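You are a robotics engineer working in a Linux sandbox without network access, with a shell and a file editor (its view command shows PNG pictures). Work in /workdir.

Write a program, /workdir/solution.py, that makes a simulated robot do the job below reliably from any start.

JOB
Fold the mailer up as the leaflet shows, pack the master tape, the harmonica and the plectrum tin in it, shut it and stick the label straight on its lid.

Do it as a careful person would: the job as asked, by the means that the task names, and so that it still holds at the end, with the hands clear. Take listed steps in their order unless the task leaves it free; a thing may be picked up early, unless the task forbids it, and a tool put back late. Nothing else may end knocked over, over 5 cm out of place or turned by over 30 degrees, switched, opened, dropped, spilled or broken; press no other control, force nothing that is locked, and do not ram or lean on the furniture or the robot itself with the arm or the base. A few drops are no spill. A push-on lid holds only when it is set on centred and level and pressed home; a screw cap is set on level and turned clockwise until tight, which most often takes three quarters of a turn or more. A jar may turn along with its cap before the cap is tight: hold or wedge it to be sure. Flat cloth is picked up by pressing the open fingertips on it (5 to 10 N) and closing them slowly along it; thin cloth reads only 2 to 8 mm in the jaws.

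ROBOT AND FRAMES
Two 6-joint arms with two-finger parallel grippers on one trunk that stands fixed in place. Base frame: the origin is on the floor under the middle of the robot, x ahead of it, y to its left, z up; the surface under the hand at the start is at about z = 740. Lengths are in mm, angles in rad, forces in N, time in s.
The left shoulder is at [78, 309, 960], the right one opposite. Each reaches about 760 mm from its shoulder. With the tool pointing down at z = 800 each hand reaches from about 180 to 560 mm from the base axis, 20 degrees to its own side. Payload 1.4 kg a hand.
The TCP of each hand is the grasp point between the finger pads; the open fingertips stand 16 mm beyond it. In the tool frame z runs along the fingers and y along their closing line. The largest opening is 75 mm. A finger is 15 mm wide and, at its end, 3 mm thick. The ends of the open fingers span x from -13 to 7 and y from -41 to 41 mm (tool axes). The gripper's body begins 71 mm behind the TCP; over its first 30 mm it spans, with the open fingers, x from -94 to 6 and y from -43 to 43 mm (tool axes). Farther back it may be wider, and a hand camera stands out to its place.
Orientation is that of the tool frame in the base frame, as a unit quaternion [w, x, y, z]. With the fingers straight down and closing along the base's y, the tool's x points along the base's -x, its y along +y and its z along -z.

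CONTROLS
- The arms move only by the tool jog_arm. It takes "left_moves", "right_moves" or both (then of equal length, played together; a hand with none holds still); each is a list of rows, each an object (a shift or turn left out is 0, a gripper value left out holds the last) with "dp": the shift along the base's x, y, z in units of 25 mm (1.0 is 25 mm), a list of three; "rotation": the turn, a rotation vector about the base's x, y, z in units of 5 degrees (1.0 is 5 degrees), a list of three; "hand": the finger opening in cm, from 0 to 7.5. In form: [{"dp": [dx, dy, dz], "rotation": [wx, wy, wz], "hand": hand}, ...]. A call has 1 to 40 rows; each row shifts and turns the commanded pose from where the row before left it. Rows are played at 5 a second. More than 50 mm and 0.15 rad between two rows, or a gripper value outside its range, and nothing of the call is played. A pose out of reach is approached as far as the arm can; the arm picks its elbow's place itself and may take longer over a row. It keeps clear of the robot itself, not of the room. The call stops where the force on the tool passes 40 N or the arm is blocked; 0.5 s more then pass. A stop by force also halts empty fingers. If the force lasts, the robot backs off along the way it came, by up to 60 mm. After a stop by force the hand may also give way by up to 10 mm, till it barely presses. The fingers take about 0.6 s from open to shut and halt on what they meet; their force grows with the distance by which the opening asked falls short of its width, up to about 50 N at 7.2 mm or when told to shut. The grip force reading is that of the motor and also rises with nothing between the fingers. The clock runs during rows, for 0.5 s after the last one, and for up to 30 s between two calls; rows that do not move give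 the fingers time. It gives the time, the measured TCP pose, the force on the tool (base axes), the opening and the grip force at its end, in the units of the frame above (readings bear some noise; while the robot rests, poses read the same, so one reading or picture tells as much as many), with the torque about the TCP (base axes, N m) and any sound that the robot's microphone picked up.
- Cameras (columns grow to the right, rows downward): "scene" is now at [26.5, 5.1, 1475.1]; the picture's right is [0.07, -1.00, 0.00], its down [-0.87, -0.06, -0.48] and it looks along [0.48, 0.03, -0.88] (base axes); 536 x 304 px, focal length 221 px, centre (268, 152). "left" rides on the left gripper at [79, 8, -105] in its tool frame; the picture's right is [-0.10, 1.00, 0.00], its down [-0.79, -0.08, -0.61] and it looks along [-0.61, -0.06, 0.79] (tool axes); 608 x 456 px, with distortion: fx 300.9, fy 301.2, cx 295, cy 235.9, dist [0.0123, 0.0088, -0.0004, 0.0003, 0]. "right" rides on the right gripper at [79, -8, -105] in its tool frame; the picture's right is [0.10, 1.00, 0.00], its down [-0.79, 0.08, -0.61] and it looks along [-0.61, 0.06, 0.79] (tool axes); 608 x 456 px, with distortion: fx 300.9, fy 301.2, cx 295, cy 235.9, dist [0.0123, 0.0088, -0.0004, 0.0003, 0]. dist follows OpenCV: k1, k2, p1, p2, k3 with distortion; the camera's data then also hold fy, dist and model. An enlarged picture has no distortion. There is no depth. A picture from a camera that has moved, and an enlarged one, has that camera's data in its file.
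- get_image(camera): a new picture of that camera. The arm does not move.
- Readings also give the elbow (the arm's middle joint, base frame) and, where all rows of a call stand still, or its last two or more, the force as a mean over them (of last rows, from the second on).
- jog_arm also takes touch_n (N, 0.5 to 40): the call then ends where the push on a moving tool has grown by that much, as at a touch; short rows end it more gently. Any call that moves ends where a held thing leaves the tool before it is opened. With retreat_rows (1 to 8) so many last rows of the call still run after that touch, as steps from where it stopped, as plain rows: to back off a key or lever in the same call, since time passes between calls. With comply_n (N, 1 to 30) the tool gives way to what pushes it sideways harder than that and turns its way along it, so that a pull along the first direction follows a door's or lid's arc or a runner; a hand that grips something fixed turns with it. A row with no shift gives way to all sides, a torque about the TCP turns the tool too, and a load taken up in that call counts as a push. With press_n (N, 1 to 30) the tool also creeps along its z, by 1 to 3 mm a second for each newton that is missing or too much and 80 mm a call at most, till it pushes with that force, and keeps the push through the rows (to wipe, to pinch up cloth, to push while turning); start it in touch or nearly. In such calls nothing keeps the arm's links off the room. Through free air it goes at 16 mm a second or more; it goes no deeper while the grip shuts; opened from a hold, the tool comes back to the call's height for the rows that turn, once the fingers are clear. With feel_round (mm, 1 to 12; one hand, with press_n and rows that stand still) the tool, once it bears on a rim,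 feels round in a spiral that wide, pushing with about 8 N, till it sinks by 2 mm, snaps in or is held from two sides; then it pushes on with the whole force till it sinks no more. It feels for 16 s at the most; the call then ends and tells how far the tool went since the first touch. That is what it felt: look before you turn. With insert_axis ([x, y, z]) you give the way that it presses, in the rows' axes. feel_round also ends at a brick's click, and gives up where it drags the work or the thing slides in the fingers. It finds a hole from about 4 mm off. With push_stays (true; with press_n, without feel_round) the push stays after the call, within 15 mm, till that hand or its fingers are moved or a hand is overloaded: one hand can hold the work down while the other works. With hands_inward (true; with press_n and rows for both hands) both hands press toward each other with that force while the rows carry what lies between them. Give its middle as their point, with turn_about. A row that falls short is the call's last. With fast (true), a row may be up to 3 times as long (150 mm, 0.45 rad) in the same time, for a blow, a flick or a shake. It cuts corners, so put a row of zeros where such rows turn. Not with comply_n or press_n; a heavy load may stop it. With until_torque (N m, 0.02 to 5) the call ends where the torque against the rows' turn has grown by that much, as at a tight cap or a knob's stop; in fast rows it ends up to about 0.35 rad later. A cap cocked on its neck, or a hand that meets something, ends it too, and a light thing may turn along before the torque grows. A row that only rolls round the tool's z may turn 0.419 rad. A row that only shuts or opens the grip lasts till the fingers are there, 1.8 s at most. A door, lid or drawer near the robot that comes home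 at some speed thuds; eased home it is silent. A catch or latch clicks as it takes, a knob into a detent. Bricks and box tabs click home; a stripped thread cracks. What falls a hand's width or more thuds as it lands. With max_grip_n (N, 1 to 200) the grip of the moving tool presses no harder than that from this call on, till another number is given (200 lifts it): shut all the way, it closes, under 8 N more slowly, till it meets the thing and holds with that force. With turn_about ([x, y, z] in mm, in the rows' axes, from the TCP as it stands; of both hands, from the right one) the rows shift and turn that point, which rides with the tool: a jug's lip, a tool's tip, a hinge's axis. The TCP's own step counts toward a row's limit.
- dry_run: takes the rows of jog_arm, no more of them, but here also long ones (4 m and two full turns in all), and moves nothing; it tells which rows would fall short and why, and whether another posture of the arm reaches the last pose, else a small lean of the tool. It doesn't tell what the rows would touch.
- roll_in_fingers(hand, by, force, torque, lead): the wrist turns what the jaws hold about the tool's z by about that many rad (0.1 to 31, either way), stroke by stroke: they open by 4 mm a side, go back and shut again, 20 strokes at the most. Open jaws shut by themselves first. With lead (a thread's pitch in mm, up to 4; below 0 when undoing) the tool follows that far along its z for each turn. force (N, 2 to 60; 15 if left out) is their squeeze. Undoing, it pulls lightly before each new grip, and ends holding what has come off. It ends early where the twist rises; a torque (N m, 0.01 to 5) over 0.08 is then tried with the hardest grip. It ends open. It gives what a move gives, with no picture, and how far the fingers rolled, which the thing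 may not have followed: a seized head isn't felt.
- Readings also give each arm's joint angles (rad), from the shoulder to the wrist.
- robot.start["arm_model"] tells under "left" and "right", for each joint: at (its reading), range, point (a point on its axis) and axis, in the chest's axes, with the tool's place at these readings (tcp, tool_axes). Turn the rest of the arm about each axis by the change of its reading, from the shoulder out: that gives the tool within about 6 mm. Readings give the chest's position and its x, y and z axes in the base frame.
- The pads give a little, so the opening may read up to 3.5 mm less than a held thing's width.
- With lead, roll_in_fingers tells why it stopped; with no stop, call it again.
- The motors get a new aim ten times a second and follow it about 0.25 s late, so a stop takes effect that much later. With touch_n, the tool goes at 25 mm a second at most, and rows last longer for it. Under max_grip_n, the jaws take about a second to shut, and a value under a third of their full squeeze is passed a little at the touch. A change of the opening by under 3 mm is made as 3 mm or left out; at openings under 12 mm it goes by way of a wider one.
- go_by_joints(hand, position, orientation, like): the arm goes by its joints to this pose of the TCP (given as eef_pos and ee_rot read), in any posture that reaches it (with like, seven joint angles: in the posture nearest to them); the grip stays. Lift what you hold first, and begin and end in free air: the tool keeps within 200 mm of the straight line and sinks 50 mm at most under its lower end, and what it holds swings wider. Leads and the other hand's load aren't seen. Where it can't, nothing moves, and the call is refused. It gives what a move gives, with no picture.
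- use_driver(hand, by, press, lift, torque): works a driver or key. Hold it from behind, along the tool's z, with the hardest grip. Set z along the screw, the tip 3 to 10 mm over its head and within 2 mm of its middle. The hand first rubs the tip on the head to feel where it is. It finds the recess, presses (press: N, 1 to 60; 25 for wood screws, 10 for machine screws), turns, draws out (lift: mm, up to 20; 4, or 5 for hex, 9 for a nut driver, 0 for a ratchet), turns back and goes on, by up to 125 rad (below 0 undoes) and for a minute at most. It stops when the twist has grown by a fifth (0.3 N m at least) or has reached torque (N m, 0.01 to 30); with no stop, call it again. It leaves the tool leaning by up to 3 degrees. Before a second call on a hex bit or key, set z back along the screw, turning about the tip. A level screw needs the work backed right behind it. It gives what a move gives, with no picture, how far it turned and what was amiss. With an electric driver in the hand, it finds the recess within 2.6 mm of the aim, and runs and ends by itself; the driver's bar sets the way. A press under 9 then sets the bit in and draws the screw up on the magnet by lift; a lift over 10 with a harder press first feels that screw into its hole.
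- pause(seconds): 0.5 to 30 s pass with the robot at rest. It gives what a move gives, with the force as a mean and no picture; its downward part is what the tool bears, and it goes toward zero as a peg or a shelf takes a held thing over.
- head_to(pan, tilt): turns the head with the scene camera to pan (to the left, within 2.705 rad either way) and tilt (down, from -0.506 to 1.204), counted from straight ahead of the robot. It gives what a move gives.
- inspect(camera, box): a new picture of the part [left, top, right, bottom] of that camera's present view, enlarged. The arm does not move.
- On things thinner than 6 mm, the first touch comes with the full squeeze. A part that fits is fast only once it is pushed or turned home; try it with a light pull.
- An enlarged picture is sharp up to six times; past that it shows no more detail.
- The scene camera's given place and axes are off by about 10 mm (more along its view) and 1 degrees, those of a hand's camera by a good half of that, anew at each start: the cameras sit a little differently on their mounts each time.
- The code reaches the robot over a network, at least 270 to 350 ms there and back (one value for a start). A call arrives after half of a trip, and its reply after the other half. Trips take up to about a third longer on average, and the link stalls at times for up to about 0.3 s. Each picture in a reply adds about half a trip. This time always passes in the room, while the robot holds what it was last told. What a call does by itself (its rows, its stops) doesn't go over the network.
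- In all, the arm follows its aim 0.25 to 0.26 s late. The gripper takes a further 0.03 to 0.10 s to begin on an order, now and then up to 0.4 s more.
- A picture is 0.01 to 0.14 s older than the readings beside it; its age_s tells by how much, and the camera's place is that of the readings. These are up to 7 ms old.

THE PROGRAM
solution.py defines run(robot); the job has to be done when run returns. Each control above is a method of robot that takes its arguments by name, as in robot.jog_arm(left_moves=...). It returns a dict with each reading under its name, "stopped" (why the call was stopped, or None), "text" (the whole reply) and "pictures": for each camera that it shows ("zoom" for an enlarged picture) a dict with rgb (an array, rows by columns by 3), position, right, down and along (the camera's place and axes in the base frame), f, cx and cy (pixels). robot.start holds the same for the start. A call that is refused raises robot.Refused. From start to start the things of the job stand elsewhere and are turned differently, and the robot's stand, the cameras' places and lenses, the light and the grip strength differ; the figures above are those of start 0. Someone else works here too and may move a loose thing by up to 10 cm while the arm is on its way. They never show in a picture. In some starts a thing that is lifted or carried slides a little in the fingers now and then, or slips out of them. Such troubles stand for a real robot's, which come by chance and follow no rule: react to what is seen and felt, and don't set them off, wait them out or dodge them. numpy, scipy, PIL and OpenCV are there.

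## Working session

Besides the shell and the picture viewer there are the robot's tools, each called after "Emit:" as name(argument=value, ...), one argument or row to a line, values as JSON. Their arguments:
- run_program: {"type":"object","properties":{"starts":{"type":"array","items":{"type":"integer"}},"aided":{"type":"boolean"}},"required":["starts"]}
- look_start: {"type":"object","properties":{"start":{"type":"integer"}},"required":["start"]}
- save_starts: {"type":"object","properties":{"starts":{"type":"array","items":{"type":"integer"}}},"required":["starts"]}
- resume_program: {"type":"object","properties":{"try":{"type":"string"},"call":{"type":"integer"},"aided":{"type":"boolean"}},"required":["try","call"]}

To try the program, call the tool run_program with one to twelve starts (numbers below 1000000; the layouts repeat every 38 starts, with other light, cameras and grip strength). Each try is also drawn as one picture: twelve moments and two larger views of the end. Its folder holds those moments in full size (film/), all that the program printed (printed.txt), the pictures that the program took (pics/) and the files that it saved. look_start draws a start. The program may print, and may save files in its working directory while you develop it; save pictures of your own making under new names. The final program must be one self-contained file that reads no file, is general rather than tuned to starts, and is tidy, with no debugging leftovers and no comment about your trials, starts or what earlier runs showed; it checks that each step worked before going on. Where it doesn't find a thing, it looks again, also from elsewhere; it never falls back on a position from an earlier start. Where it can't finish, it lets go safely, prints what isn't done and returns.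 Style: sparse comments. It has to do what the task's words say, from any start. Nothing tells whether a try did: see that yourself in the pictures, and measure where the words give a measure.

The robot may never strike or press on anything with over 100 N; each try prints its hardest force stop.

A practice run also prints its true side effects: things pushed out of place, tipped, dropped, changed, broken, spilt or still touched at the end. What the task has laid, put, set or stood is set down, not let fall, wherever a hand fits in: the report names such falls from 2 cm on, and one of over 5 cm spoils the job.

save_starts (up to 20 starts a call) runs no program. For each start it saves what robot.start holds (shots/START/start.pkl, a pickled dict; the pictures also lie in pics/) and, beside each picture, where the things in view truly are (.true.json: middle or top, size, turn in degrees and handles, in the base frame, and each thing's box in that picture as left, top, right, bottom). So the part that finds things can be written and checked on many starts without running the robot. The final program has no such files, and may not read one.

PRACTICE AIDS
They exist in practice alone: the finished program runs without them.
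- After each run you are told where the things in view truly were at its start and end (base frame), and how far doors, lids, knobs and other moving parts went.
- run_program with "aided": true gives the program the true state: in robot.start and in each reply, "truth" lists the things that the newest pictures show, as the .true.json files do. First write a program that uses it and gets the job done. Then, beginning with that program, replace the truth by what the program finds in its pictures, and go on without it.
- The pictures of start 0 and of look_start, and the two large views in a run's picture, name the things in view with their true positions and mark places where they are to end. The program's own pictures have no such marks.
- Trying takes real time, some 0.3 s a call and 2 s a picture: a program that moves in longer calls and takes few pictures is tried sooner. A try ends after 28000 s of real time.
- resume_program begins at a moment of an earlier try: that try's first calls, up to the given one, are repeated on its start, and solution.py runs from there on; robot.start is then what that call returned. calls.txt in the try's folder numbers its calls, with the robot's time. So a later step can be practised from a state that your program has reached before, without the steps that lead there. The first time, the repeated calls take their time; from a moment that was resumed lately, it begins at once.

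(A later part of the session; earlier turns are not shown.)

```bash
cd /workdir; cat job.py devrun.py dev.py dev2.py x1.py
```

```text
from label import *
from contextlib import suppress
from functools import partial

HEAD_POSES = ((0, 1.), (.4, .9), (-.4, .9))


def find(rig, m, thing, z, near=None):
    """Look for a thing outside the mailer: near a place, over the whole table with the head turned this way and that, then from the hands."""
    def masked(view):
        view.hidden |= silhouette(view, m.T, m.angles)
        return view
    for eye in (None,) * (near is not None) + HEAD_POSES + tuple(rig.arms):
        if eye in rig.arms:
            go(rig, m, eye, viewing_pose((430, 260 * eye.side, TABLE), 330, hand_axes(eye, -10, -20)), 0, rest=1)
            view = masked(rig.look(eye.hand))
            near, reach = search(view, thing, z, (430, 260 * eye.side), 300)[0][:3, 3], 30
        else:
            near, reach = (search(masked(rig.turn_head(*eye)), thing, z, MIDDLE, 550)[0][:3, 3], 30) if eye else (near, 140)
            size = reach + max(thing.size) / 2
            view = masked(rig.zoom((*near[:2], z) + block((-size, size), (-size, size), (0,)), 4))
        if eye in HEAD_POSES[1:]:
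            rig.turn_head(*HEAD_POSES[0])
        T, match, share = spot(view, thing, z, near, reach)
        log('find', thing.name, T[:3, 3], yaw_of(T), match, share, [rig.truth.get(thing.name, {}).get(k) for k in ('centre', 'yaw')])
        if match > .45:
            return T
    raise Failed('the %s was not found' % thing.name)


def find_blank(rig, m):
    for head in HEAD_POSES:
        m.T = level(*MIDDLE, 0)
        if seek(rig.turn_head(*head), m, 350, 180) > .4 and calibrate_head(rig, m):
            return rig.turn_head(*HEAD_POSES[0])
    raise Failed('the mailer was not found')


def look_round(rig, m):
    rig.swing({a: park_pose(a) for a in rig.arms}, grip={a: 75 for a in rig.arms}, rest=2)
    survey(rig, find_blank(rig, m))
    log('table', rig.table[1] + MIDDLE, rig.table[2] + MIDDLE, 'leaflet', rig.things['leaflet'][:, 0].min(initial=9e3))
    note_tray(rig, find(rig, m, TRAY, TABLE + 8))
    note_label(rig, find(rig, m, LABEL, TABLE + 75))
    rig.tray_home = rig.tray
    for a in rig.arms:
        sight_fingers(rig, a)
        for _ in range(3):
            if calibrate_arm(rig, m, a) & (locate(rig, m, hands=()) < 6):
                break
        else:
            raise Failed('the %s hand could not see the blank well enough' % a.hand)


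def check_folds(rig, m, *names):
    """Stand back and see whether these panels stay folded."""
    stand_by(rig, m)
    free = {'back': 8 * ('front' in names), 'lid': 8, **dict.fromkeys(names, 15)}
    locate(rig, m, {n: s for n, s in free.items() if s}, rivals=[{n: 0} for n in names])
    if min(m.angles[n] for n in names) < 45:
        raise Failed('a panel did not stay folded')


def back_wall(rig, m):
    if m.angles.get('back', 0) < 10:
        bring(rig, m, slide_blank, places(408, 71, 179), fold_back_wall)
    fold_back_wall(rig, m)
    check_folds(rig, m, 'back')


def front_wall(rig, m):
    bring(rig, m, slide_by_floor, places(408, 31, 179), fold_front_wall)
    fold_front_wall(rig, m)
    check_folds(rig, m, 'front')


def right_work(rig, m):
    L, R = rig.arms
    hold_floor(rig, m, L)
    fold_ears(rig, m, R)
    m.angles.update(back=m.angles['back'] - 8, front=m.angles['front'] - 8)
    straighten_back(rig, m, R)
    straighten_front(rig, m, R)
    roll_side_wall(rig, m, R)
    latch_side_wall(rig, m, R)
    let_go(rig, L, pose(m.T[:3, :3] @ (-20, -5, 60)) @ L.aim)
    stand_by(rig, m, L)


def right_wall(rig, m):
    def turn_round(rig, m, goal):
        go(rig, m, rig.left, park_pose(rig.left))
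        carry(rig, m, slide_path(rig, m, goal))
        stand_by(rig, m)
        locate(rig, m, dict(back=8, lid=5, front=5), (12, 12, 6))
    bring(rig, m, turn_round, places(430, -3, -91), right_work)
    right_work(rig, m)


def left_work(rig, m):
    L, R = rig.arms
    fold_ears(rig, m, L)
    roll_side_wall(rig, m, L)
    latch_side_wall(rig, m, L)
    leave_wall(rig, m, L)


def left_wall(rig, m):
    L, R = rig.arms
    if R.contact is not RAIL:
        take_wall(rig, m, R)
    shift_by_wall(rig, m, R, place_for(rig, m, places(433, -93, -92), left_work, fold_right_flaps, fold_left_wing, shut_mailer)[0])
    locate(rig, m, hands=())
    left_work(rig, m)
    stand_by(rig, m, L)
    leave_wall(rig, m, R)
    stand_by(rig, m, R)
    m.angles.update(front=88, back=88)
    locate(rig, m, dict(lid=8))


def pack_thing(thing, rig, m):
    R = rig.right
    go(rig, m, R, park_pose(R), 75, rest=1)
    before = rig.empty.setdefault(thing.name, shows_inside(rig, m, thing))
    if shows_inside(rig, m, thing) < before + .2:
        note_tray(rig, find(rig, m, TRAY, TABLE + 8, rig.tray[:3, 3]))
        pick(rig, m, thing, find(rig, m, thing, LYING, rig.tray[:3, 3]))
        put_in(rig, m, thing)
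        go(rig, m, R, park_pose(R), 75, rest=1)
        locate(rig, m, hands=('left',))
        shows_inside(rig, m, thing)
    m.contents.append(thing)


def return_tray(rig, m):
    for _ in range(3):
        go(rig, m, rig.right, park_pose(rig.right), rest=1)
        note_tray(rig, find(rig, m, TRAY, TABLE + 8, rig.tray[:3, 3]))
        home = rig.tray_home @ level(0, 0, 180 * (rig.tray_home[:3, 0] @ rig.tray[:3, 0] < 0), 0)
        if np.all(np.array(gap(home, rig.tray)) < (25, 12)):
            return stand_by(rig, m)
        pull_tray(rig, m, *plan_tray(rig, m, [home])[0])
    raise Failed('the tray is not back in its place')


def fold_right_flaps(rig, m):
    L, R = rig.arms
    pinch_lid(rig, m)
    if m.angles.get('tuck', 0) < 45:
        fold_tuck(rig, m)
    if m.angles.get('wingR', 0) < 45:
        fold_wing(rig, m, R, 0)
    release(rig, L, 45, 95)


def fold_left_wing(rig, m):
    L, R = rig.arms
    pinch_front(rig, m, R)
    fold_wing(rig, m, L, 13)
    release(rig, R, 36, 55)


def right_flaps(rig, m):
    locate(rig, m, dict(lid=8))
    fold_right_flaps(rig, m)
    check_folds(rig, m, 'tuck', 'wingR')


def left_flap(rig, m):
    fold_left_wing(rig, m)
    check_folds(rig, m, 'wingL')


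def shut_mailer(rig, m):
    R = rig.right
    hold_wall_top(rig, m, R)
    shut_lid(rig, m)
    let_go(rig, R, raised(R.aim, 50))


def shut(rig, m):
    shut_mailer(rig, m)
    stand_by(rig, m)
    locate(rig, m, dict(lid=8, tuck=8), rivals=[dict(lid=72, tuck=103), dict(tuck=62), dict(lid=50, tuck=62), dict(lid=15, tuck=62)])
    if min(m.angles['lid'], m.angles['tuck']) < 80:
        raise Failed('the lid did not stay shut')


def stick_label(rig, m):
    L, R = rig.arms
    if label_on_lid(rig, m) is None:
        go(rig, m, L, park_pose(L), rest=1)
        note_label(rig, find(rig, m, LABEL, TABLE + 75, rig.label[:3, 3]))
        grasp, up, down = plan_label(rig, m)
        take_label(rig, m, grasp, up)
        locate(rig, m, hands=('right',))
        lay_label(rig, m, grasp, down)
    press_label(rig, m)
    stand_by(rig, m)
    locate(rig, m)
    T = label_on_lid(rig, m)
    if T is None or abs(wrap(yaw_of(T), 180)) > 5:
        raise Failed('the label is not straight on the lid')


STEPS = {'look round': look_round, 'fold the back wall up': back_wall, 'fold the front wall up': front_wall,
         'make the right wall': right_wall, 'make the left wall': left_wall,
         **{'pack the ' + thing.name: partial(pack_thing, thing) for thing in (TAPE, HARMONICA, TIN)}, 'put the tray back': return_tray,
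         'fold the tuck flap and the right wing': right_flaps, 'fold the left wing': left_flap, 'shut the lid': shut,
         'stick the label on': stick_label}


def get_clear(rig, m):
    """Put back what a hand carries, let go of the mailer and draw the hands away."""
    for a in sorted(rig.arms, key=lambda a: -a.at[2, 3]):
        holding = len(a.load) > 0 or a.opening > a.grip + 1
        with suppress(Failed):
            if len(a.load) and (a is rig.left or a.opening > 10):
                go(rig, m, a, raised(a.source, 45))
                rig.move({a: a.source}, speed=8, rest=1)
        a.load, a.contact = a.load[:0], TIP
        with suppress(Failed):
            rig.move({a: a.at}, push={a: 0 * UP}, grip={a: min(a.opening + 25 * holding, 75)}, rest=3, max_grip_n=200)
            if cKDTree(np.vstack([m.cloud(), obstacles(rig)])).query(apply(a.at, hand_points(round(a.opening))))[0].min() < 30:
                rig.move({a: raised(backed(a.aim, 55), 25)}, speed=12)
        with suppress(Failed):
            stand_by(rig, m, a)


def attempt(rig, m, step):
    for again in range(5):
        try:
            if again and step is not look_round:
                locate(rig, m, slop=(15, 15, 6))
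            step(rig, m)
            return True
        except Failed as trouble:
            print('Trouble:', trouble)
            log('FAILED', trouble, [f'{x.name}:{x.lineno}' for x in __import__('traceback').extract_tb(trouble.__traceback__)[1:]], rig.angles())
            get_clear(rig, m)
    return False


def run(robot):
    rig, m, left = Rig(robot), Mailer(level(*MIDDLE, 0)), list(STEPS)
    while left and attempt(rig, m, STEPS[left[0]]):
        left.pop(0)
    print('Not done: ' + ', '.join(left) if left else 'The mailer is folded, packed, shut and labelled.')
import sys, traceback
from dev2 import *
import room, plan, cal, task, lid, pack, label, job
from job import *
for mod in (room, plan, cal, task, lid, pack, label, job): mod.log=log
TAGS='look back front right left tape harmonica tin tray flaps wing shut label'.split()
def main(robot, resume=None, until=None, steps=None, tries=None):
    if resume:
        g,e=DevRig.restore(robot,*resume); m=e['m']; first=TAGS.index(resume[1])+1
    else:
        g=DevRig(robot); m=Mailer(level(*MIDDLE,0)); first=0
    todo=[(f.__name__,f) for f in steps] if steps else list(zip(TAGS,job.STEPS.values()))[first:TAGS.index(until)+1 if until else None]
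    try:
        for tag,f in todo:
            log('==',tag)
            if not attempt(g,m,f): log('GAVE UP'); break
            g.checkpoint(tag,m=m)
    except Exception: log('CRASH',traceback.format_exc())
    finally: g.dump()
import pickle, time, os
from kin import *
np.set_printoptions(precision=1, suppress=True, linewidth=200)
HANDS = ('left', 'right')

def log(*a):
    with open('log.txt', 'a') as f: print(*a, file=f)

def meas(r, h):
    w = r[h + '_ee_rot']
    return pose(r[h + '_eef_pos'], Rot.from_quat([*w[1:], w[0]]).as_matrix())

def between(A, B, t):
    return pose(A[:3, 3] + t * (B[:3, 3] - A[:3, 3]), turn(t * rotvec(B[:3, :3] @ A[:3, :3].T)) @ A[:3, :3])

class Bot:
    def __init__(self, robot):
        self.robot = robot; self.r = robot.start; self.rec = []
        self.cmd = {h: meas(self.r, h) for h in HANDS}
        self.truth = {t['name']: t for t in self.r.get('truth', [])}
    def at(self, h): return meas(self.r, h)
    def q(self, h): return np.delete(self.r[h + '_joint angles'], 2)
    def force(self, h): return np.array(self.r.get(h + '_mean force', self.r[h + '_wrist_force']))
    def note(self, kind, r, **k):
        self.rec.append(dict(kind=kind, r={a: b for a, b in r.items() if a != 'pictures'}, state={a: b for a, b in self.r.items() if a != 'pictures'}, cmd={h: self.cmd[h].copy() for h in HANDS}, **k))
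        for t in r.get('truth', []): self.truth[t['name']] = t
    def save(self): pickle.dump(self.rec, open('rec.pkl', 'wb'))
    def go(self, left=None, right=None, v=30, w=7, gl=None, gr=None, wait=0, **k):
        paths = {h: ([p] if isinstance(p, np.ndarray) else list(p)) for h, p in (('left', left), ('right', right)) if p is not None}
        grip = {'left': gl, 'right': gr}
        for h in HANDS:
            if grip[h] is not None and h not in paths: paths[h] = [self.cmd[h]]
        n = max(len(p) for p in paths.values())
        rows = {h: [] for h in paths}
        for i in range(n):
            goal = {h: p[min(i, len(p) - 1)] for h, p in paths.items()}
            m = max(1, *[int(np.ceil(max(np.linalg.norm(goal[h][:3, 3] - self.cmd[h][:3, 3]) / v, np.degrees(np.linalg.norm(rotvec(goal[h][:3, :3] @ self.cmd[h][:3, :3].T))) / w) - 1e-6)) for h in paths])
            for h in paths:
                A, B = self.cmd[h], goal[h]
                row = dict(dp=((B[:3, 3] - A[:3, 3]) / m / 25).tolist(), rotation=(np.degrees(rotvec(B[:3, :3] @ A[:3, :3].T)) / m / 5).tolist())
                if grip[h] is not None: row['hand'] = grip[h] / 10
                rows[h] += [row] * m
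                self.cmd[h] = B.copy()
        for h in rows: rows[h] += [{}] * wait
        total = len(next(iter(rows.values())))
        for a in range(0, total, 40):
            self.r = self.robot.jog_arm(**{h + '_moves': rows[h][a:a + 40] for h in rows}, **k)
            self.note('go', self.r)
            if self.r['stopped']:
                log('STOPPED', self.r['stopped'])
                for h in rows: self.cmd[h] = self.at(h)
                break
        return self.r
    def show(self, h, tag=''):
        A, C = self.at(h), self.cmd[h]
        log(f"{tag} t={self.r['time']} {h} at {A[:3,3]} err {A[:3,3]-C[:3,3]} rot {np.degrees(rotvec(A[:3,:3]@C[:3,:3].T))} dq {np.degrees(self.q(h)-ik(h,C)[0])} F {self.force(h)} open {self.r[h+'_opening']} gf {self.r[h+'_grip_force']}")
    def pic(self, cam, box=None, tag=''):
        r = self.robot.get_image(camera=cam) if box is None else self.robot.inspect(camera=cam, box=[float(b) for b in box])
        p = next(iter(r['pictures'].values()))
        self.note('pic', r, pic=p, cam=cam, tag=tag)
        return p
    def angles(self):
        return {n[7:]: t['now'] for n, t in self.truth.items() if 'now' in t}

def look_pose(target, dist, z, x):
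    """Tool pose whose camera looks at target from dist."""
    R = tool_axes(z, x)
    return pose(np.array(target) - R @ (np.array([79, 0, -105]) + dist * np.array([-.61, 0, .79])), R)
import pickle, os, time, sys
import rig as R_
from rig import *
np.set_printoptions(precision=1, suppress=True, linewidth=200)
def log(*a):
    f=sys._getframe(1)
    if type(f.f_locals.get('rig')).__name__=='Rehearsal': return
    with open('log.txt', 'a') as f: print(*[round(float(x),2) if isinstance(x,(float,np.floating)) else x for x in a], file=f)
R_.log=log
SHORT={'mailer front wall':'front','mailer back wall':'back','mailer lid':'lid','mailer tuck flap':'tuck'}
for s_,n_ in (('left','L'),('right','R')):
    for a_,b_ in (('outer wall','outer'),('wall top','top'),('inner wall','inner'),('front ear','fear'),('back ear','bear'),('lid wing','wing')): SHORT[f'mailer {s_} {a_}']=b_+n_
def rundir(run):
    import glob
    return f'/workdir/runs/{run}' if os.path.isdir(f'/workdir/runs/{run}') else sorted(glob.glob(f'/workdir/runs/{run}*'))[-1]
class DevRig(Rig):
    def __init__(self, robot):
        self.n=0; self.rec=[]; self.truth={t['name']:t for t in robot.start.get('truth',[])}; self.views=[]
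        super().__init__(robot)
    def call(self,name,**k):
        r=super().call(name,**k); self.n+=1
        for t in r.get('truth',[]): self.truth[t['name']]=dict(t,n=self.n)
        if r.get('stopped'): log('STOPPED',self.n,r['stopped'])
        if name=='jog_arm':
            for l in r['text'].split('\n'):
                if not l.startswith(('stops so far','stopped in','truth','time','left_','right_','chest','head','left joints','right joints')): log('  TEXT',self.n,l[:200])
        return r
    def look(self,*a,**k):
        v=super().look(*a,**k)
        self.views.append(dict(n=self.n,cam=a[0],T=v.T.copy(),f=v.f,c=v.c,k=v.k,rgb=v.rgb,hidden=v.hidden,wood=v.wood,truth=dict(self.truth),arms=[(x.at,x.opening,x.q) for x in self.arms]))
        return v
    def play(self,*a,**k):
        try: super().play(*a,**k)
        finally: self.note()
    def note(self):
        import check
        A=[check.arm_balls(x.hand,x.at,x.opening) for x in self.arms]; d=check.ball_gap(A[0][0],A[1][0]); mg=[np.degrees(min((x.q-Q_LOW).min(),(Q_HIGH-x.q).min())) for x in self.arms]
        if d<30 or min(mg)<4: log('  TIGHT',self.n,'hands',round(d),'joint margins',np.array(mg))
        self.rec.append(dict(n=self.n,t=self.reply['time'],arms=[dict(q=x.q,lag=x.lag,at=x.at,aim=x.aim,felt=x.felt,push=x.push,way=x.way,cmd=x.command) for x in self.arms],reply={a:b for a,b in self.reply.items() if a not in('pictures','truth')}))
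    def show(self,a,tag=''):
        log(tag,self.n,a.hand[0],'tip',apply(a.at,TIP),'err',apply(a.at,TIP)-apply(a.aim,TIP),'lag',np.degrees(a.lag),'F',a.felt,'open',a.opening)
    def watch(self,tag): self.look('left')
    def angles(self):
        return ' '.join(f"{SHORT[n]}={t['now']}" for n, t in sorted(self.truth.items()) if 'now' in t and n in SHORT and t.get('n',0)>=self.n-1 and abs(t['now'])>.15)
    def dump(self):
        pickle.dump(self.rec,open('rec.pkl','wb')); pickle.dump(self.views,open('views.pkl','wb'))
    def checkpoint(self,tag,**extra):
        d={k:v for k,v in self.__dict__.items() if k not in('robot','rec','views')}
        pickle.dump((d,extra),open(f'cp_{tag}.pkl','wb')); log('CHECKPOINT',tag,'call',self.n,'t',self.reply['time'])
    @classmethod
    def restore(cls,robot,run,tag):
        import glob
        d,extra=pickle.load(open(rundir(run)+f'/cp_{tag}.pkl','rb'))
        self=cls.__new__(cls); self.__dict__.update(d); self.robot=robot; self.rec=[]; self.views=[]
        for a in self.arms: a.lost=True
        return self,extra
def load_view(d):
    v=View(dict(rgb=d['rgb'],position=d['T'][:3,3],right=d['T'][:3,0],down=d['T'][:3,1],along=d['T'][:3,2],f=d['f'][0],fy=d['f'][1],cx=d['c'][0]+.5,cy=d['c'][1]+.5,dist=d['k']))
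    v.hidden=d['hidden']; v.wood=d.get('wood'); return v

def tool_at(box,point,z,x,tip=TIP):
    R=box[:3,:3]@tool_axes(z,x)
    return pose(apply(box,point)-R@np.array(tip,float),R)
from devrun import *
BASE=[(7,0,-10,7),(11,0,8,7),(15,0,25,2),(18,10,25,2),(20,19,25,2)]
TW=[(2.5,0,2,7),(6,0,16,7),(10,0,30,5),(13,10,30,2),(17,19,28,2)]
TW2=[(1.5,0,2,7),(4.5,0,16,7),(7.5,0,30,5),(10,10,32,2),(15,19,28,2)]
MIX=[(5,0,0,7),(10,0,14,7),(14,0,28,4),(17,10,28,2),(20,19,25,2)]
def attempt(rig,a,F,way,reach,name,steps,lean=9,squeeze=6,speed=6,spin=6,opening=0,down=1,start=(-10,7)):
    tip=np.array([-7,2.8*way if not opening else -way*opening/2,13]); push=-squeeze*F[:3,0]
    def at(x,z,lean,twist=start[0],spin=start[1]): return placed(F,(x,0,z),flap_axes(lean,twist,spin,way),tip)
    def radius(): return np.hypot(*apply(inv(F)@a.at,tip)[::2])
    rig.move({a:at(reach+10,16,lean)},speed=20,grip={a:opening})
    rig.move({a:[at(reach+8,z,lean) for z in (8,-1.5)]},push={a:[0*UP,DOWN]},speed=5)
    z00=apply(inv(F)@a.at,tip)[2]
    rig.move({a:at(reach-3,-1.5,lean)},push={a:-3*F[:3,0]+1.5*DOWN},rest=1)
    r0=radius(); z0=apply(inv(F)@a.at,tip)[2]
    rig.move({a:at(r0,z0,lean)},push={a:push+DOWN*down},rest=1)
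    r=radius(); z1=apply(inv(F)@a.at,tip)[2]
    rig.move({a:[at(np.sqrt(r*r-z*z),z+z1+.5,lean+l*(28-lean)/19,t,s) for z,l,t,s in steps]},push={a:push},speed=speed,spin=spin)
    ok=radius()>r-9
    log('TRY',a.hand[0],name,'OK' if ok else 'no',r0-reach,r-reach,'z',z00,z0,z1,'jump',radius()-r,rig.angles())
    rig.move({a:[at(reach+4,12,20,20) if ok else raised(a.aim,6),at(reach+15,16 if ok else 35,lean)]},push={a:0*UP},speed=15)
def trials(rig,m,a):
    F,way=side_frame(m,a),-a.side
    go(rig,m,a,over_edge(F,way,145.4,0),0)
    for rep in range(3):
        for name,steps,k in [('base9',BASE,{}),('tw9',TW,{}),('tw4',TW,dict(lean=4)),('tw14',TW,dict(lean=14)),('tw2-9',TW2,{}),('mix9',MIX,{}),
            ('twsq4',TW,dict(squeeze=4)),('twdown0',TW,dict(down=0)),('padtw',TW,dict(opening=60,lean=6))]:
            attempt(rig,a,F,way,145.4,name,steps,**k)
def exp(rig,m):
    trials(rig,m,rig.right)
def go_on(robot,run,tag,steps):
    g,e=DevRig.restore(robot,run,tag); m=e['m']
    for a in g.arms: a.lost=False
    try:
        for f in steps: log('==',f.__name__); f(g,m); g.checkpoint(f.__name__,m=m)
    except Failed as e: log('FAILED',e,[f'{x.name}:{x.lineno}' for x in traceback.extract_tb(e.__traceback__)[1:]])
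    except Exception: log('CRASH',traceback.format_exc())
    finally: g.dump()
```

```bash
cd /workdir; cat lg.sh ends.sh rr.py sv.py ed.py mont.py; ls runs | tail -12; ls runs/076_start9 runs/076_start9/film | head -40; grep -v '^travel\|TEXT\|^sight\|^find' runs/076_start9/log.txt | cut -c1-260 | sed -n '/== right/,$p' | head -70
```

```text
#!/bin/bash
d=runs/$1; [ -n "$1" -a -d $d ] || d=$(ls -d runs/${1}* | tail -1); echo $d; grep -v ^travel $d/log.txt | sed -E 's/ (fear|bear|outer|top|inner)[LR]=[-0-9.]+//g'
#!/bin/bash
# ends.sh RUN N: last N log lines of each start
for d in runs/${1}*; do echo "#### $d"; grep -v '^travel' $d/log.txt | grep -v '^sight' | tail -${2:-4} | cut -c1-${3:-230}; done
import sys,pickle,glob
from dev2 import *
d=rundir(sys.argv[1]); rec=pickle.load(open(d+'/rec.pkl','rb')); a,b=int(sys.argv[2]),int(sys.argv[3]); hs=sys.argv[4] if len(sys.argv)>4 else 'lr'
for r in rec:
    if a<=r['n']<=b:
        print(r['n'],round(r['t']),*[f"| {h} tip{apply(x['at'],TIP).round().astype(int)} e{(apply(x['at'],TIP)-apply(x['aim'],TIP)).round().astype(int)} lag{np.degrees(x['lag']).round(1)} F{x['felt'].round().astype(int)} p{x['push'].round().astype(int)}" for h,x in zip('lr',r['arms']) if h in hs])
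"""sv.py RUN n1 n2 ...: draw model on stored views (indices), pose from truth or given"""
import sys,glob,pickle
from dev2 import *
from room import *
def draw(v,m,col=(255,255,0)):
    img=v.rgb.copy(); img[v.hidden>0]=img[v.hidden>0]*.7
    for p in m.outlines(): cv2.polylines(img,[(v.project(p)*8).round().astype('i4')],True,col,1,cv2.LINE_AA,3)
    return img
def views(run):
    return pickle.load(open(rundir(run)+'/views.pkl','rb'))
def sub(f,a,b,n=1):
    s=open(f).read(); assert s.count(a)>=1,(f,a); open(f,'w').write(s.replace(a,b) if n==0 else s.replace(a,b,n))
def cut(f,a,b,new):
    s=open(f).read(); i=s.index(a); j=len(s) if b is None else s.index(b,i+1); open(f,'w').write(s[:i]+new+s[j:])
import sys,pickle
from PIL import Image, ImageDraw
def montage(ims,cols,w,out,labels=None):
    h=max(int(w*i.height/i.width) for i in ims)
    M=Image.new('RGB',(cols*w,h*((len(ims)+cols-1)//cols)))
    for k,i in enumerate(ims):
        j=i.resize((w,int(w*i.height/i.width)),Image.LANCZOS)
        if labels: ImageDraw.Draw(j).text((3,3),str(labels[k]),fill='yellow')
        M.paste(j,((k%cols)*w,(k//cols)*h))
    M.save(out)
if __name__=='__main__':
    import glob
    import os; d='runs/'+sys.argv[1]; d=d if os.path.isdir(d) else sorted(glob.glob(d+'*'))[-1]
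    fs=sorted(f for f in glob.glob(d+'/pics/*.png') if '/000_' not in f)
    cols=int(sys.argv[2]); w=int(sys.argv[3])
    if len(sys.argv)>4:
        sel=eval(f'list(range({len(fs)}))[{sys.argv[4]}]') if ':' in sys.argv[4] else [int(x) for x in sys.argv[4].split(',')]
    else: sel=list(range(len(fs)))
    montage([Image.open(fs[i]) for i in sel],cols,w,'view/a.png',[f'{i} '+fs[i].split('/')[-1][:-4] for i in sel]); print(d,len(fs))
074_start9
075_start0
076_start0
076_start12
076_start14
076_start18
076_start21
076_start25
076_start3
076_start30
076_start33
076_start9
runs/076_start9:
calls.txt
cp_back.pkl
cp_front.pkl
cp_look.pkl
cp_right.pkl
film
film.png
log.txt
pics
printed.txt
rec.pkl
solution.py
views.pkl

runs/076_start9/film:
00_0s.png
01_18s.png
02_57s.png
03_95s.png
04_137s.png
05_198s.png
06_319s.png
07_457s.png
08_601s.png
09_703s.png
10_823s.png
11_944s.png
== right
place 595 [430.  -3.] -91.0 room 25
locate [406.7  67.7] -178.07 {} moved [-0.1 -1.   0. ] sd [1.7 1.2 0.2] 485 527
pinch 2.6 back=66.0 front=86.6 fearL=-0.5 bearR=-0.8 fearR=-0.5
locate [430.8  -6.1] -91.52 {'back': 69, 'lid': -1, 'front': 83} moved [ 3.1  0.8 -0.5] sd [1.1 1.2 0.2 0.9 1.3 0.9] 1164 1226
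   truth [421.0, -9.0, 741.0] -92.0 fearL=-0.5 fearR=-0.5 outerR=0.2
locate [431.3  -6.8] -91.57 {} moved [ 0.7  0.5 -0. ] sd [1.  1.1 0.2] 789 907
ear back=68.4 front=73.4 bearL=-0.8 fearL=-0.5 bearR=-0.8 fearR=161.8 outerR=0.2
ear back=55.8 front=73.4 bearL=-0.8 fearL=-0.5 bearR=155.7 fearR=93.2 outerR=0.2
straight back=90.1 front=73.4 bearL=-0.8 fearL=-0.5 bearR=89.8 fearR=93.1
straight back=82.2 front=73.4 bearL=-0.8 fearL=-0.5 lid=-1.4 bearR=89.8
  TIGHT 194 hands 29 joint margins [55.1 44.5]
sweep (94, 55, 58, 26, 15, 2.5) back=81.8 front=92.4 bearL=-0.7 fearL=-0.4 wingL=0.2 lid=-1.4 bearR=89.8 fearR=93.1
sweep (65, 90, 58, 30, 15, 0) back=81.8 front=84.7 bearL=-0.7 fearL=-0.4 wingL=0.2 bearR=89.8 fearR=93.1
under -1.95 0.85 2.37 back=81.8 front=84.7 bearL=-0.7 fearL=-0.4 innerR=3.0 outerR=2.7 topR=3.3
sweep (90, 121, -14, 54, 25, 1) back=81.8 front=84.7 bearL=-0.7 fearL=-0.4 fearR=93.1 innerR=6.2 outerR=85.6 topR=6.9
squeezed 8.5 back=82.6 front=84.4 bearL=-0.7 fearL=-0.4 bearR=89.6 fearR=89.6 innerR=111.1 outerR=90.0 topR=69.0
latch 0 9.4 0 back=82.6 front=84.2 bearL=-0.7 fearL=-0.4 bearR=89.5 fearR=89.5 innerR=105.4 outerR=89.8 topR=74.8
latch -4 10.5 2 back=82.9 front=87.9 bearL=-0.7 fearL=-0.4 bearR=90.0 fearR=89.6 innerR=100.4 outerR=90.1 topR=79.8
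CHECKPOINT right call 215 t 527.9
== left
place 595 [418. -73.] -92.0 room 25
locate [417.4 -71.6] -92.51 {} moved [-1.4 -0.7 -0.5] sd [1.8 1.8 0.3] 210 312
   truth [407.0, -74.0, 743.0] -92.0 back=86.9 front=88.0 bearL=-0.7 lid=-1.0 bearR=89.5 fearR=89.5 innerR=101.2 outerR=90.0 topR=79.1
ear back=87.2 front=88.0 fearL=169.7 bearR=89.6 fearR=89.6 innerR=101.1 outerR=90.0 topR=79.3
ear back=87.4 front=88.1 bearL=164.3 fearL=97.9 bearR=89.6 fearR=89.6 innerR=100.9 outerR=90.0 topR=79.5
under -3.69 0.89 1.61 back=87.5 front=88.1 innerL=5.2 topL=5.5 bearR=89.5 fearR=89.5 innerR=100.7 outerR=90.0 topR=79.7
sweep (90, 121, 14, 54, 25, 1) back=87.6 front=88.1 innerL=6.1 wingL=0.2 outerL=86.2 topL=6.8 bearR=89.6 fearR=89.6 innerR=100.6 outerR=90.0 topR=79.8
squeezed 20.4 bearL=90.0 fearL=90.0 innerL=67.0 outerL=89.3 topL=95.8 bearR=89.6 fearR=89.6 innerR=100.4 outerR=90.0 topR=79.9
STOPPED 240 stopped in row 1 (right hand): the force on the tool passed its limit at 40 N (the readings are from after the stop); the commanded pose is now the measured one
FAILED stopped in row 1 (right hand): the force on the tool passed its limit at 40 N (the readings are from after the stop); the commanded pose is now the measured one ['left_wall:114', 'left_work:104', 'latch_side_wall:201', 'grip:163', 'play:33', 'play:98'] 
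STOPPED 244 stopped in row 11 (left hand): the held thing left the tool; the commanded pose is now the measured one
locate [425.  -73.1] -93.8 {} moved [ 1.2  7.7 -1.3] sd [1.3 1.5 0.3] 673 1211
   truth [414.0, -76.0, 741.0] -95.0 front=87.6 lid=-0.5 bearR=89.5 fearR=89.5 innerR=101.1 outerR=89.7 topR=78.2 tuck=-0.9
locate [423.9 -74.9] -92.71 {} moved [ 1.9 -1.   1.1] sd [1.2 1.5 0.3] 567 939
place 595 [418. -73.] -92.0 room 25
locate [423.  -75.2] -91.07 {} moved [2.1 5.1 0.9] sd [1.7 1.9 0.4] 211 346
   truth [413.0, -74.0, 742.0] -93.0 back=87.6 front=87.7 bearL=87.6 lid=-0.5 bearR=89.5 fearR=89.6 innerR=101.8 outerR=90.0 topR=78.6
no edge -15.74 0.58
no edge -18.55 1.24
no edge -11.87 0.6
under -25.72 1.55 -17.04 back=87.8 front=87.9 innerL=76.9 outerL=49.4 topL=-5.1 bearR=89.6 fearR=89.6 innerR=101.6 outerR=90.0 topR=78.7
no edge -10.27 0.09
no edge -15.88 0.81
FAILED a flap could not be lifted ['left_wall:114', 'left_work:103', 'roll_side_wall:174', 'get_under:49'] back=87.8 front=87.9 outerL=49.4 topL=-5.1 lid=-0.5 bearR=89.6 fearR=89.6 innerR=101.5 outerR=90.0 topR=78.8
locate [418.6 -81.2] -88.32 {} moved [ 6.  -4.3  2.7] sd [1.3 1.4 0.3] 642 1266
   truth [408.0, -80.0, 741.0] -89.0 front=88.0 lid=-0.4 bearR=89.5 fearR=89.5 innerR=99.8 outerR=89.7 topR=79.5 tuck=-0.8
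locate [418.  -80.3] -86.73 {} moved [-0.9 -0.5  1.6] sd [1.2 1.3 0.3] 556 1009
place 595 [418. -73.] -92.0 room 25
locate [422.8 -79.2] -91.16 {} moved [6.  5.  0.8] sd [1.7 1.9 0.5] 181 351
   truth [413.0, -80.0, 741.0] -93.0 back=88.0 front=88.0 bearL=87.6 lid=-0.4 bearR=89.6 fearR=89.6 innerR=100.5 outerR=90.1 topR=79.9
no edge -14.57 0.73
no edge -14.16 0.54
no edge -13.51 0.91
under -32.26 0.8 -16.6 back=88.1 front=88.1 fearL=87.8 innerL=76.5 outerL=47.2 topL=-5.0 bearR=89.7 fearR=89.7 innerR=100.4 outerR=90.2 topR=80.0
under -30.14 0.33 -16.66 back=88.1 front=88.2 fearL=87.8 innerL=76.5 outerL=47.2 topL=-4.9 bearR=89.7 fearR=89.7 innerR=100.3 outerR=90.2 topR=80.0
no edge -17.8 0.92
FAILED a flap could not be lifted ['left_wall:114', 'left_work:103', 'roll_side_wall:174', 'get_under:49'] back=88.1 front=88.2 innerL=76.5 outerL=47.2 topL=-4.9 bearR=89.7 fearR=89.7 innerR=100.3 outerR=90.2 topR=80.1
locate [423.1 -85.9] -91.32 {} moved [ 6.8  0.5 -0.2] sd [1.3 1.5 0.3] 666 1284
   truth [413.0, -86.0, 741.0] -92.0 front=88.2 lid=-0.4 bearR=89.5 fearR=89.5 innerR=98.2 outerR=89.7 topR=81.2 tuck=-0.8
locate [421.9 -84.9] -90.52 {} moved [-1.  -1.2  0.8] sd [1.2 1.3 0.3] 559 995
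place 595 [418. -73.] -92.0 room 25
locate [421.8 -77.9] -91.67 {} moved [4.7 4.  0.3] sd [1.8 1.9 0.5] 176 347
   truth [411.0, -78.0, 742.0] -93.0 back=88.2 front=88.3 bearL=87.6 lid=-0.3 bearR=89.6 fearR=89.6 innerR=99.0 outerR=90.0 topR=81.4
no edge -12.27 0.71
no edge -16.3 0.62
no edge -17.19 1.21
under -31.83 1.91 -17.75 back=88.3 front=88.3 fearL=87.8 innerL=76.2 outerL=45.7 topL=-4.8 bearR=89.6 fearR=89.6 innerR=98.8 outerR=90.0 topR=81.5
no edge -16.52 0.11
no edge -13.85 0.88
```

```bash
cd /workdir; python3 rr.py 076_start9 214 244 | cut -c1-250; sed -n 236,243p runs/076_start9/calls.txt | cut -c1-400
```

```text
214 525 | l tip[422  63 804] e[ 1 -1  2] lag[-0.5 -1.2 -0.8  0.8 -1.1 -0.9] F[ 0  0 -1] p[0 0 0] | r tip[449 -84 756] e[0 2 3] lag[-0.2  2.4  2.5  3.5 -0.8 -0.2] F[ 0  2 12] p[  0   0 -12]
215 528 | l tip[288 263 939] e[-2  3 -1] lag[ 0.2 -0.8  0.8 -0.2 -1.   0.8] F[2 0 0] p[0 0 0] | r tip[449 -84 756] e[0 2 3] lag[-0.2  2.4  2.4  3.7 -0.7 -0.2] F[ 0  2 12] p[  0   0 -12]
216 530 | l tip[288 262 939] e[-2  2 -1] lag[ 0.2 -0.7  0.7 -0.1 -1.1  0.7] F[1 0 1] p[0 0 0] | r tip[449 -85 757] e[0 2 1] lag[ 0.4 -0.8  0.3  1.1  1.3 -0.9] F[2 1 0] p[0 0 0]
217 532 | l tip[288 263 939] e[-2  3 -1] lag[ 0.3 -0.7  0.7 -0.2 -0.9  0.9] F[0 0 1] p[0 0 0] | r tip[ 438 -151  758] e[3 3 2] lag[-0.3 -1.1  0.9 -0.8 -0.2 -0.8] F[1 2 0] p[0 0 0]
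218 534 | l tip[288 263 939] e[-2  3 -1] lag[ 0.3 -0.7  0.6 -0.2 -0.9  0.9] F[2 1 0] p[0 0 0] | r tip[ 436 -150  756] e[1 3 2] lag[-0.   4.4  2.7  5.9  0.2 -0.8] F[ 0  0 17] p[  0   0 -16]
220 538 | l tip[335  96 781] e[-3  0 -2] lag[ 0.2  0.6  0.3 -0.9 -1.   1.2] F[0 0 1] p[0 0 0] | r tip[ 436 -150  756] e[1 3 2] lag[ 0.   4.4  2.8  5.7  0.3 -0.9] F[ 0  1 17] p[  0   0 -16]
221 540 | l tip[340  50 757] e[-2  0 -1] lag[ 0.3  0.8 -0.8 -0.7  1.1  1.1] F[-1  0  1] p[0 0 0] | r tip[ 436 -150  756] e[1 3 2] lag[ 0.   4.4  2.7  6.   0.2 -0.8] F[ 0  1 17] p[  0   0 -16]
222 548 | l tip[377 -24 759] e[-9 -3  0] lag[ 0.5  1.  -0.6  1.8 -1.6 -0.3] F[0 1 1] p[-2 -1  0] | r tip[ 436 -152  756] e[1 2 2] lag[ 0.1  4.4  2.8  5.8  0.3 -0.6] F[ 0  1 19] p[  0   0 -16]
223 551 | l tip[405  80 772] e[ 4  2 -1] lag[-0.1 -1.7 -0.5  1.4 -1.  -0.7] F[-1  0 -2] p[0 0 0] | r tip[ 436 -151  756] e[1 2 2] lag[ 0.1  4.3  2.8  5.7  0.2 -0.5] F[-1  1 19] p[  0   0 -16]
224 553 | l tip[500  87 787] e[-3 -4  3] lag[ 0.1  1.5 -1.3  1.   1.4 -1.1] F[-2  0  1] p[0 0 0] | r tip[ 436 -151  756] e[1 2 2] lag[ 0.1  4.3  2.8  5.8  0.2 -0.5] F[ 0  1 19] p[  0   0 -16]
225 555 | l tip[492  43 758] e[-3 -2 -1] lag[ 0.2 -1.7  0.3 -0.8  1.   0.8] F[ 2  0 -1] p[0 0 0] | r tip[ 436 -151  756] e[1 2 2] lag[ 0.1  4.3  2.8  5.8  0.2 -0.5] F[ 0  0 19] p[  0   0 -16]
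226 562 | l tip[464 -26 762] e[ 2 -4  4] lag[ 0.   0.8 -1.4 -1.7  1.5  0.6] F[-3  2  2] p[ 2 -1  0] | r tip[ 436 -152  756] e[1 1 2] lag[ 0.2  4.3  2.8  5.6  0.2 -0.6] F[ 0  0 19] p[  0   0 -16]
227 566 | l tip[445  77 771] e[-1  0 -3] lag[-0.5 -1.7 -1.5  2.3 -1.4 -1.2] F[-1 -1 -2] p[0 0 0] | r tip[ 436 -152  756] e[1 1 2] lag[ 0.1  4.3  2.9  5.5  0.1 -0.7] F[ 0  1 19] p[  0   0 -16]
228 568 | l tip[425 168 808] e[ 5 -3 -1] lag[-0.3  1.2 -1.2  2.1  1.4 -0.9] F[-4  0 -1] p[0 0 0] | r tip[ 436 -152  756] e[1 1 2] lag[ 0.1  4.3  2.8  5.7  0.1 -0.5] F[ 1  1 19] p[  0   0 -16]
229 570 | l tip[419 173 755] e[-1  1  0] lag[-0.3  1.2  0.4 -0.8 -0.8 -0.6] F[ 1 -1  1] p[0 0 0] | r tip[ 436 -152  756] e[1 1 2] lag[ 0.1  4.3  2.8  5.7  0.1 -0.5] F[ 1  1 19] p[  0   0 -16]
230 572 | l tip[421 167 739] e[ 1 -3  3] lag[ 0.2  1.9  0.7 -0.9 -0.2  0.4] F[0 0 7] p[ 0  0 -1] | r tip[ 436 -152  756] e[1 1 2] lag[ 0.1  4.3  2.8  5.7  0.1 -0.5] F[ 0  0 18] p[  0   0 -16]
231 573 | l tip[422 158 739] e[2 0 3] lag[ 1.3  1.9 -0.8 -2.  -3.5  1.7] F[-3  6  4] p[ 0 -3 -2] | r tip[ 436 -152  756] e[1 1 2] lag[ 0.1  4.3  2.8  5.8  0.1 -0.5] F[ 0  0 18] p[  0   0 -16]
232 574 | l tip[422 157 740] e[ 3 -1  0] lag[ 2.   1.2 -0.4 -1.6 -5.8  1.9] F[-1  8  3] p[ 0 -5 -2] | r tip[ 436 -153  756] e[1 1 2] lag[ 0.2  4.3  2.8  5.8  0.1 -0.5] F[-1  0 21] p[  0   0 -16]
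233 578 | l tip[426 153 755] e[4 1 2] lag[ 0.6  1.1 -0.2 -1.1 -6.6  1.7] F[1 5 2] p[ 0 -5  0] | r tip[ 436 -153  756] e[1 0 2] lag[ 0.1  4.4  2.8  5.6 -0.1 -0.6] F[-1  1 20] p[  0   0 -16]
234 579 | l tip[425 149 768] e[4 1 1] lag[ 0.4  0.9 -0.8 -0.5 -4.9  1.4] F[-2  4  2] p[ 0 -4  0] | r tip[ 436 -153  756] e[1 0 2] lag[ 0.1  4.4  2.8  5.6 -0.1 -0.6] F[ 0  0 20] p[  0   0 -16]
235 583 | l tip[404  10 863] e[-3 -5  1] lag[ 0.1 -1.5 -1.3  1.8  0.9  0.5] F[ 0  1 -2] p[ 0 -1  0] | r tip[ 436 -154  756] e[ 1 -1  2] lag[ 0.3  4.4  2.8  5.4 -0.  -0.6] F[-1  0 20] p[  0   0 -16]
236 589 | l tip[407   0 772] e[ 1 -8 10] lag[ 0.3  2.2 -0.4  0.4  1.9 -1. ] F[-1  5  7] p[0 0 0] | r tip[ 436 -154  756] e[ 1 -1  2] lag[ 0.2  4.3  2.9  5.4 -0.1 -0.5] F[-1 -1 20] p[  0   0 -16]
237 591 | l tip[407   0 772] e[ 1 -8 10] lag[ 0.3  2.2 -0.4  0.4  2.  -1. ] F[-2  5  6] p[0 0 0] | r tip[ 436 -154  756] e[ 1 -1  2] lag[ 0.3  4.3  2.9  5.4 -0.1 -0.5] F[-1  0 20] p[  0   0 -16]
238 592 | l tip[407  -2 770] e[  0 -10   7] lag[-0.1  1.7 -0.4  0.8  1.3 -0.9] F[-1  2  3] p[0 0 0] | r tip[ 436 -154  756] e[ 1 -1  2] lag[ 0.3  4.3  2.9  5.4 -0.1 -0.5] F[-1  0 20] p[  0   0 -16]
239 595 | l tip[432  -2 769] e[-8 -9  2] lag[-0.1 -0.9  0.9 -2.   2.8 -0.8] F[-1 -3  0] p[0 0 0] | r tip[ 436 -155  756] e[ 1 -1  2] lag[ 0.2  4.3  2.9  5.3 -0.4 -1. ] F[ 0  0 19] p[  0   0 -16]
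240 596 | l tip[435   4 772] e[0 0 0] lag[0. 0. 0. 0. 0. 0.] F[-1  0  2] p[0 0 0] | r tip[ 436 -156  757] e[0 0 0] lag[0. 0. 0. 0. 0. 0.] F[ 0  1 21] p[0 0 0]
241 598 | l tip[436   4 772] e[0 1 0] lag[ 0.  -0.2 -0.2 -0.  -0.  -0.1] F[0 0 0] p[0 0 0] | r tip[ 436 -156  757] e[0 0 0] lag[-0.   0.1 -0.1  0.2  0.   0. ] F[0 0 4] p[0 0 0]
242 600 | l tip[410  35 814] e[ 10  30 -24] lag[ 2.1 -5.2 -0.9  0.8 -3.7 -0.3] F[  9  -3 -13] p[0 0 0] | r tip[ 433 -115  767] e[-3 40 10] lag[-1.5  1.2 -0.   2.3  7.8 -1. ] F[-8  2 10] p[0 0 0]
236 589.0 s jog_arm
237 590.9 s jog_arm
238 592.4 s jog_arm
239 594.6 s jog_arm
240 596.1 s jog_arm
241 597.7 s jog_arm
242 600.5 s jog_arm
243 601.7 s go_by_joints
```

```bash
cd /workdir; for d in runs/07[1-6]_*; do grep -h '^squeezed\|^latch\|^straight\|^sweep (65, 90' $d/log.txt 2>/dev/null | python3 -c "
import sys,re
out=[];n=0
for l in sys.stdin:
    a=dict(re.findall(r'(\w+)=([-\d.]+)',l)); w=l.split()
    if w[0]=='straight': last=a.get('back')
    if w[0]=='squeezed':
        s='L' if 'outerL' in a and float(a['outerL'])>50 else 'R'
        out.append(f\" || {s} open {w[1]} b{a.get('back')} f{a.get('front')} top{a.get('top'+s)} in{a.get('inner'+s)}:\"); n=0
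    if w[0]=='latch':
        n+=1
        if n<6: out.append(f\" {a.get('top'+s)}/{w[3]}\")
if out: print('$d'[5:],''.join(out)[:330])
"; done
```

```text
071_start5  || R open 9.0 b81.4 f83.2 top68.8 in111.2: || R open 8.5 b81.8 f83.2 top68.5 in111.5: 72.6/back=82.4
074_start1  || R open 8.4 b82.1 f84.8 top68.7 in111.3: 71.6/0 77.0/0 79.8/2 || L open 20.9 bNone fNone top96.9 in65.6: 81.8/2
074_start11  || R open 8.3 b83.0 f83.2 top68.4 in111.6: 77.4/0 80.0/2 || L open 20.9 bNone fNone top95.5 in67.5: 82.3/2
074_start12  || R open 8.6 b82.1 f82.1 top68.2 in111.8: 70.4/0 74.5/0 78.2/0 79.2/0 81.8/2 || L open 20.2 bNone fNone top93.5 in69.9:
074_start20  || R open 8.4 b82.2 f82.0 top68.2 in111.8: 70.0/0 72.2/0 74.8/0 75.4/0 76.4/0 || L open 19.6 bNone fNone top94.3 in69.1: 82.1/2
074_start5  || R open 8.5 b81.1 f81.9 top64.0 in115.8: 65.3/0 67.3/0 68.9/0 69.2/0 69.6/0 || L open 19.0 bNone fNone top91.5 in73.0: 83.1/2
074_start8  || R open 8.4 b82.2 f84.6 top68.4 in111.6: 72.4/0 78.5/0 80.3/2 || L open 19.6 bNone fNone top95.5 in67.3: 82.2/2
076_start0  || R open 8.5 b81.8 f81.8 top68.3 in111.7: 66.0/0 68.2/0 70.0/0 70.4/0 70.5/0 || L open 20.4 bNone fNone top95.7 in67.3: 81.6/2
076_start12  || R open 8.4 b82.0 f82.0 top68.7 in111.3: 68.7/0 71.1/0 73.4/0 74.6/0 75.9/0 || L open 19.8 bNone fNone top93.1 in70.8: 81.4/2
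076_start14  || R open 8.4 b78.9 f84.2 top57.8 in121.7: 58.0/0 60.5/0 63.2/0 64.0/0 64.9/0
076_start18  || R open 8.4 b82.1 f81.8 top68.7 in111.3: 67.3/0 69.7/0 71.3/0 72.2/0 73.2/0 || L open 20.6 bNone fNone top93.7 in70.0: 81.6/2
076_start21  || R open 8.4 b81.9 f84.9 top68.6 in111.4: 71.1/0 77.2/0 79.8/2 || L open 19.2 bNone fNone top95.2 in67.9: 69.4/0 68.8/0 68.7/0 68.7/0 73.6/0
076_start25  || R open 8.5 b82.1 f84.4 top68.5 in111.5: 72.0/0 79.3/0 81.2/2 || R open 2.2 bNone f88.5 top80.0 in100.3: 80.2/0 80.2/0 80.2/0 80.2/0 80.2/0
076_start3  || R open 8.4 b86.7 f82.4 top69.7 in110.4: 78.1/0 79.7/2 || L open 19.5 bNone fNone top92.9 in71.0: 81.3/2
076_start33  || R open 8.4 b82.3 f85.1 top68.8 in111.2: 72.7/0 79.5/2 || L open 21.0 bNone fNone top98.1 in64.1: 82.2/2
076_start9  || R open 8.5 b82.6 f84.4 top69.0 in111.1: 74.8/0 79.8/2 || L open 20.4 bNone fNone top95.8 in67.0:
```

```bash
cd /workdir; grep -v '^travel\|TEXT\|^sight\|^find' runs/076_start14/log.txt | cut -c1-230 | sed -n '/== front/,$p' | head -42
```

```text
== front
place 595 [408.  31.] 179.0 room 25
locate [379.2 209.6] 176.48 {} moved [-1.2  0.6  0.1] sd [1.3 1.3 0.2] 697 737
locate [405.9  54.2] 177.82 {} moved [-1.6 -0.8 -0.9] sd [1.5 1.2 0.2] 695 970
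   truth [408.0, 50.0, 741.0] 177.0 fearR=0.6 tuck=-1.2
place 1 [405.9  54.2] 177.82 room 25
locate [406.5  53.6] 177.87 {} moved [-0.6  0.6  0. ] sd [1.4 1.2 0.2] 378 551
rocked back=65.9 fearL=0.4 wingL=0.3 fearR=0.6 tuck=-1.2
held back=65.5 front=16.9 fearL=0.4 bearR=-0.8 fearR=0.6 outerR=0.9
  TIGHT 150 hands 24 joint margins [34.  67.6]
sweep (141, 56, -22, 55, 0, 10) back=65.7 front=141.4 bearL=-0.8 fearL=-13.1 bearR=-0.8 fearR=-13.1
sweep (60, 130, -22, 25, 0, 0) back=65.7 front=84.2 bearL=-0.8 fearL=-0.5 bearR=-0.8 fearR=-0.5
locate [406.6  52. ] 176.93 {'back': 67, 'lid': -1, 'front': 86} moved [-0.7  2.2 -0.9] sd [1.3 1.2 0.2 0.9 1.3 0.7] 996 1076
locate [406.6  51.5] 176.94 {'back': 67, 'lid': -1, 'front': -1} moved [-0.8  2.7 -0.9] sd [1.3 1.3 0.2 0.9 1.3 7.1] 808 1021
   truth [409.0, 48.0, 741.0] 176.0 front=84.1 fearR=-0.5 tuck=-1.2
CHECKPOINT front call 158 t 364.8
== right
place 595 [385. 157.] -81.0 room 21.66
locate [406.4  52.9] 177.04 {} moved [ 0.2 -0.9  0.1] sd [1.6 1.2 0.2] 486 532
pinch 2.4 back=65.8 front=86.9 fearL=-0.5 lid=-0.2 bearR=-0.8 fearR=-0.5
locate [384.1 155.3] -81.63 {'back': 69, 'lid': -1, 'front': 83} moved [ 1.5 -1.2 -0.6] sd [1.1 1.3 0.2 0.8 1.2 1. ] 1156 1190
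   truth [388.0, 153.0, 741.0] -83.0 front=84.2 bearL=-0.8 fearL=-0.5 wingL=0.3 lid=-0.2 tuck=-1.2
locate [384.6 154.7] -81.59 {} moved [0.7 0.4 0. ] sd [1.1 1.2 0.2] 925 990
ear back=68.3 front=71.4 bearL=-0.8 fearL=-0.5 bearR=-0.8 fearR=164.7
ear back=52.9 front=71.4 bearL=-0.8 fearL=-0.5 bearR=147.2 fearR=95.0
straight back=82.2 front=71.4 bearL=-0.8 fearL=-0.5 bearR=84.6
straight back=77.8 front=71.4 bearL=-0.8 fearL=-0.5 lid=-1.9 bearR=84.6
sweep (94, 55, 58, 26, 15, 2.5) back=77.7 front=92.4 bearL=-0.8 fearL=-0.5 wingL=-1.5 bearR=84.5 fearR=94.9
sweep (65, 90, 58, 30, 15, 0) back=77.7 front=84.4 bearL=-0.8 fearL=-0.5 wingL=-1.5 bearR=84.5 fearR=94.9
under -2.97 0.68 1.45 back=77.6 front=84.4 bearL=-0.8 fearL=-0.5 innerR=4.2 outerR=3.2 topR=4.5
sweep (90, 121, -14, 54, 25, 1) back=77.4 front=84.4 bearL=-0.8 fearL=-0.4 fearR=94.9 innerR=6.4 outerR=84.9 topR=7.1
squeezed 8.4 back=78.9 front=84.2 bearL=-0.8 fearL=-0.4 bearR=90.0 fearR=89.9 innerR=121.7 outerR=90.4 topR=57.8
latch 0 10.3 0 back=80.5 front=84.2 bearL=-0.7 fearL=-0.4 outerL=0.2 bearR=90.0 fearR=90.0 innerR=120.4 outerR=90.4 topR=58.0
latch -4 11.0 0 back=80.8 front=84.2 bearL=-0.7 fearL=-0.4 outerL=0.2 bearR=90.0 fearR=90.0 innerR=119.1 outerR=90.3 topR=60.5
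latch -8 15.0 0 back=81.2 front=84.2 bearL=-0.7 fearL=-0.4 outerL=0.2 bearR=90.0 fearR=90.0 innerR=116.6 outerR=90.3 topR=63.2
latch -8 15.4 0 back=81.4 front=84.2 bearL=-0.7 fearL=-0.4 outerL=0.2 bearR=90.0 fearR=90.0 innerR=115.8 outerR=90.3 topR=64.0
latch 0 8.8 0 back=81.5 front=84.2 bearL=-0.7 fearL=-0.4 outerL=0.2 bearR=89.7 fearR=89.7 innerR=115.0 outerR=90.1 topR=64.9
latch -4 9.2 0 back=81.6 front=84.2 bearL=-0.7 fearL=-0.4 outerL=0.2 bearR=90.0 fearR=90.0 innerR=114.2 outerR=90.3 topR=65.7
latch -8 12.8 0 back=81.8 front=84.2 bearL=-0.7 fearL=-0.4 outerL=0.2 bearR=90.0 fearR=90.0 innerR=113.4 outerR=90.3 topR=66.5
latch -8 12.8 0 back=81.8 front=84.2 bearL=-0.7 fearL=-0.4 outerL=0.2 bearR=90.0 fearR=90.0 innerR=113.3 outerR=90.3 topR=66.5
latch 0 9.0 0 back=81.9 front=84.2 bearL=-0.7 fearL=-0.4 outerL=0.2 bearR=89.6 fearR=89.6 innerR=113.1 outerR=90.0 topR=66.9
latch -4 10.1 0 back=81.9 front=84.2 bearL=-0.7 fearL=-0.4 outerL=0.2 bearR=90.0 fearR=90.0 innerR=111.8 outerR=90.3 topR=68.1
```

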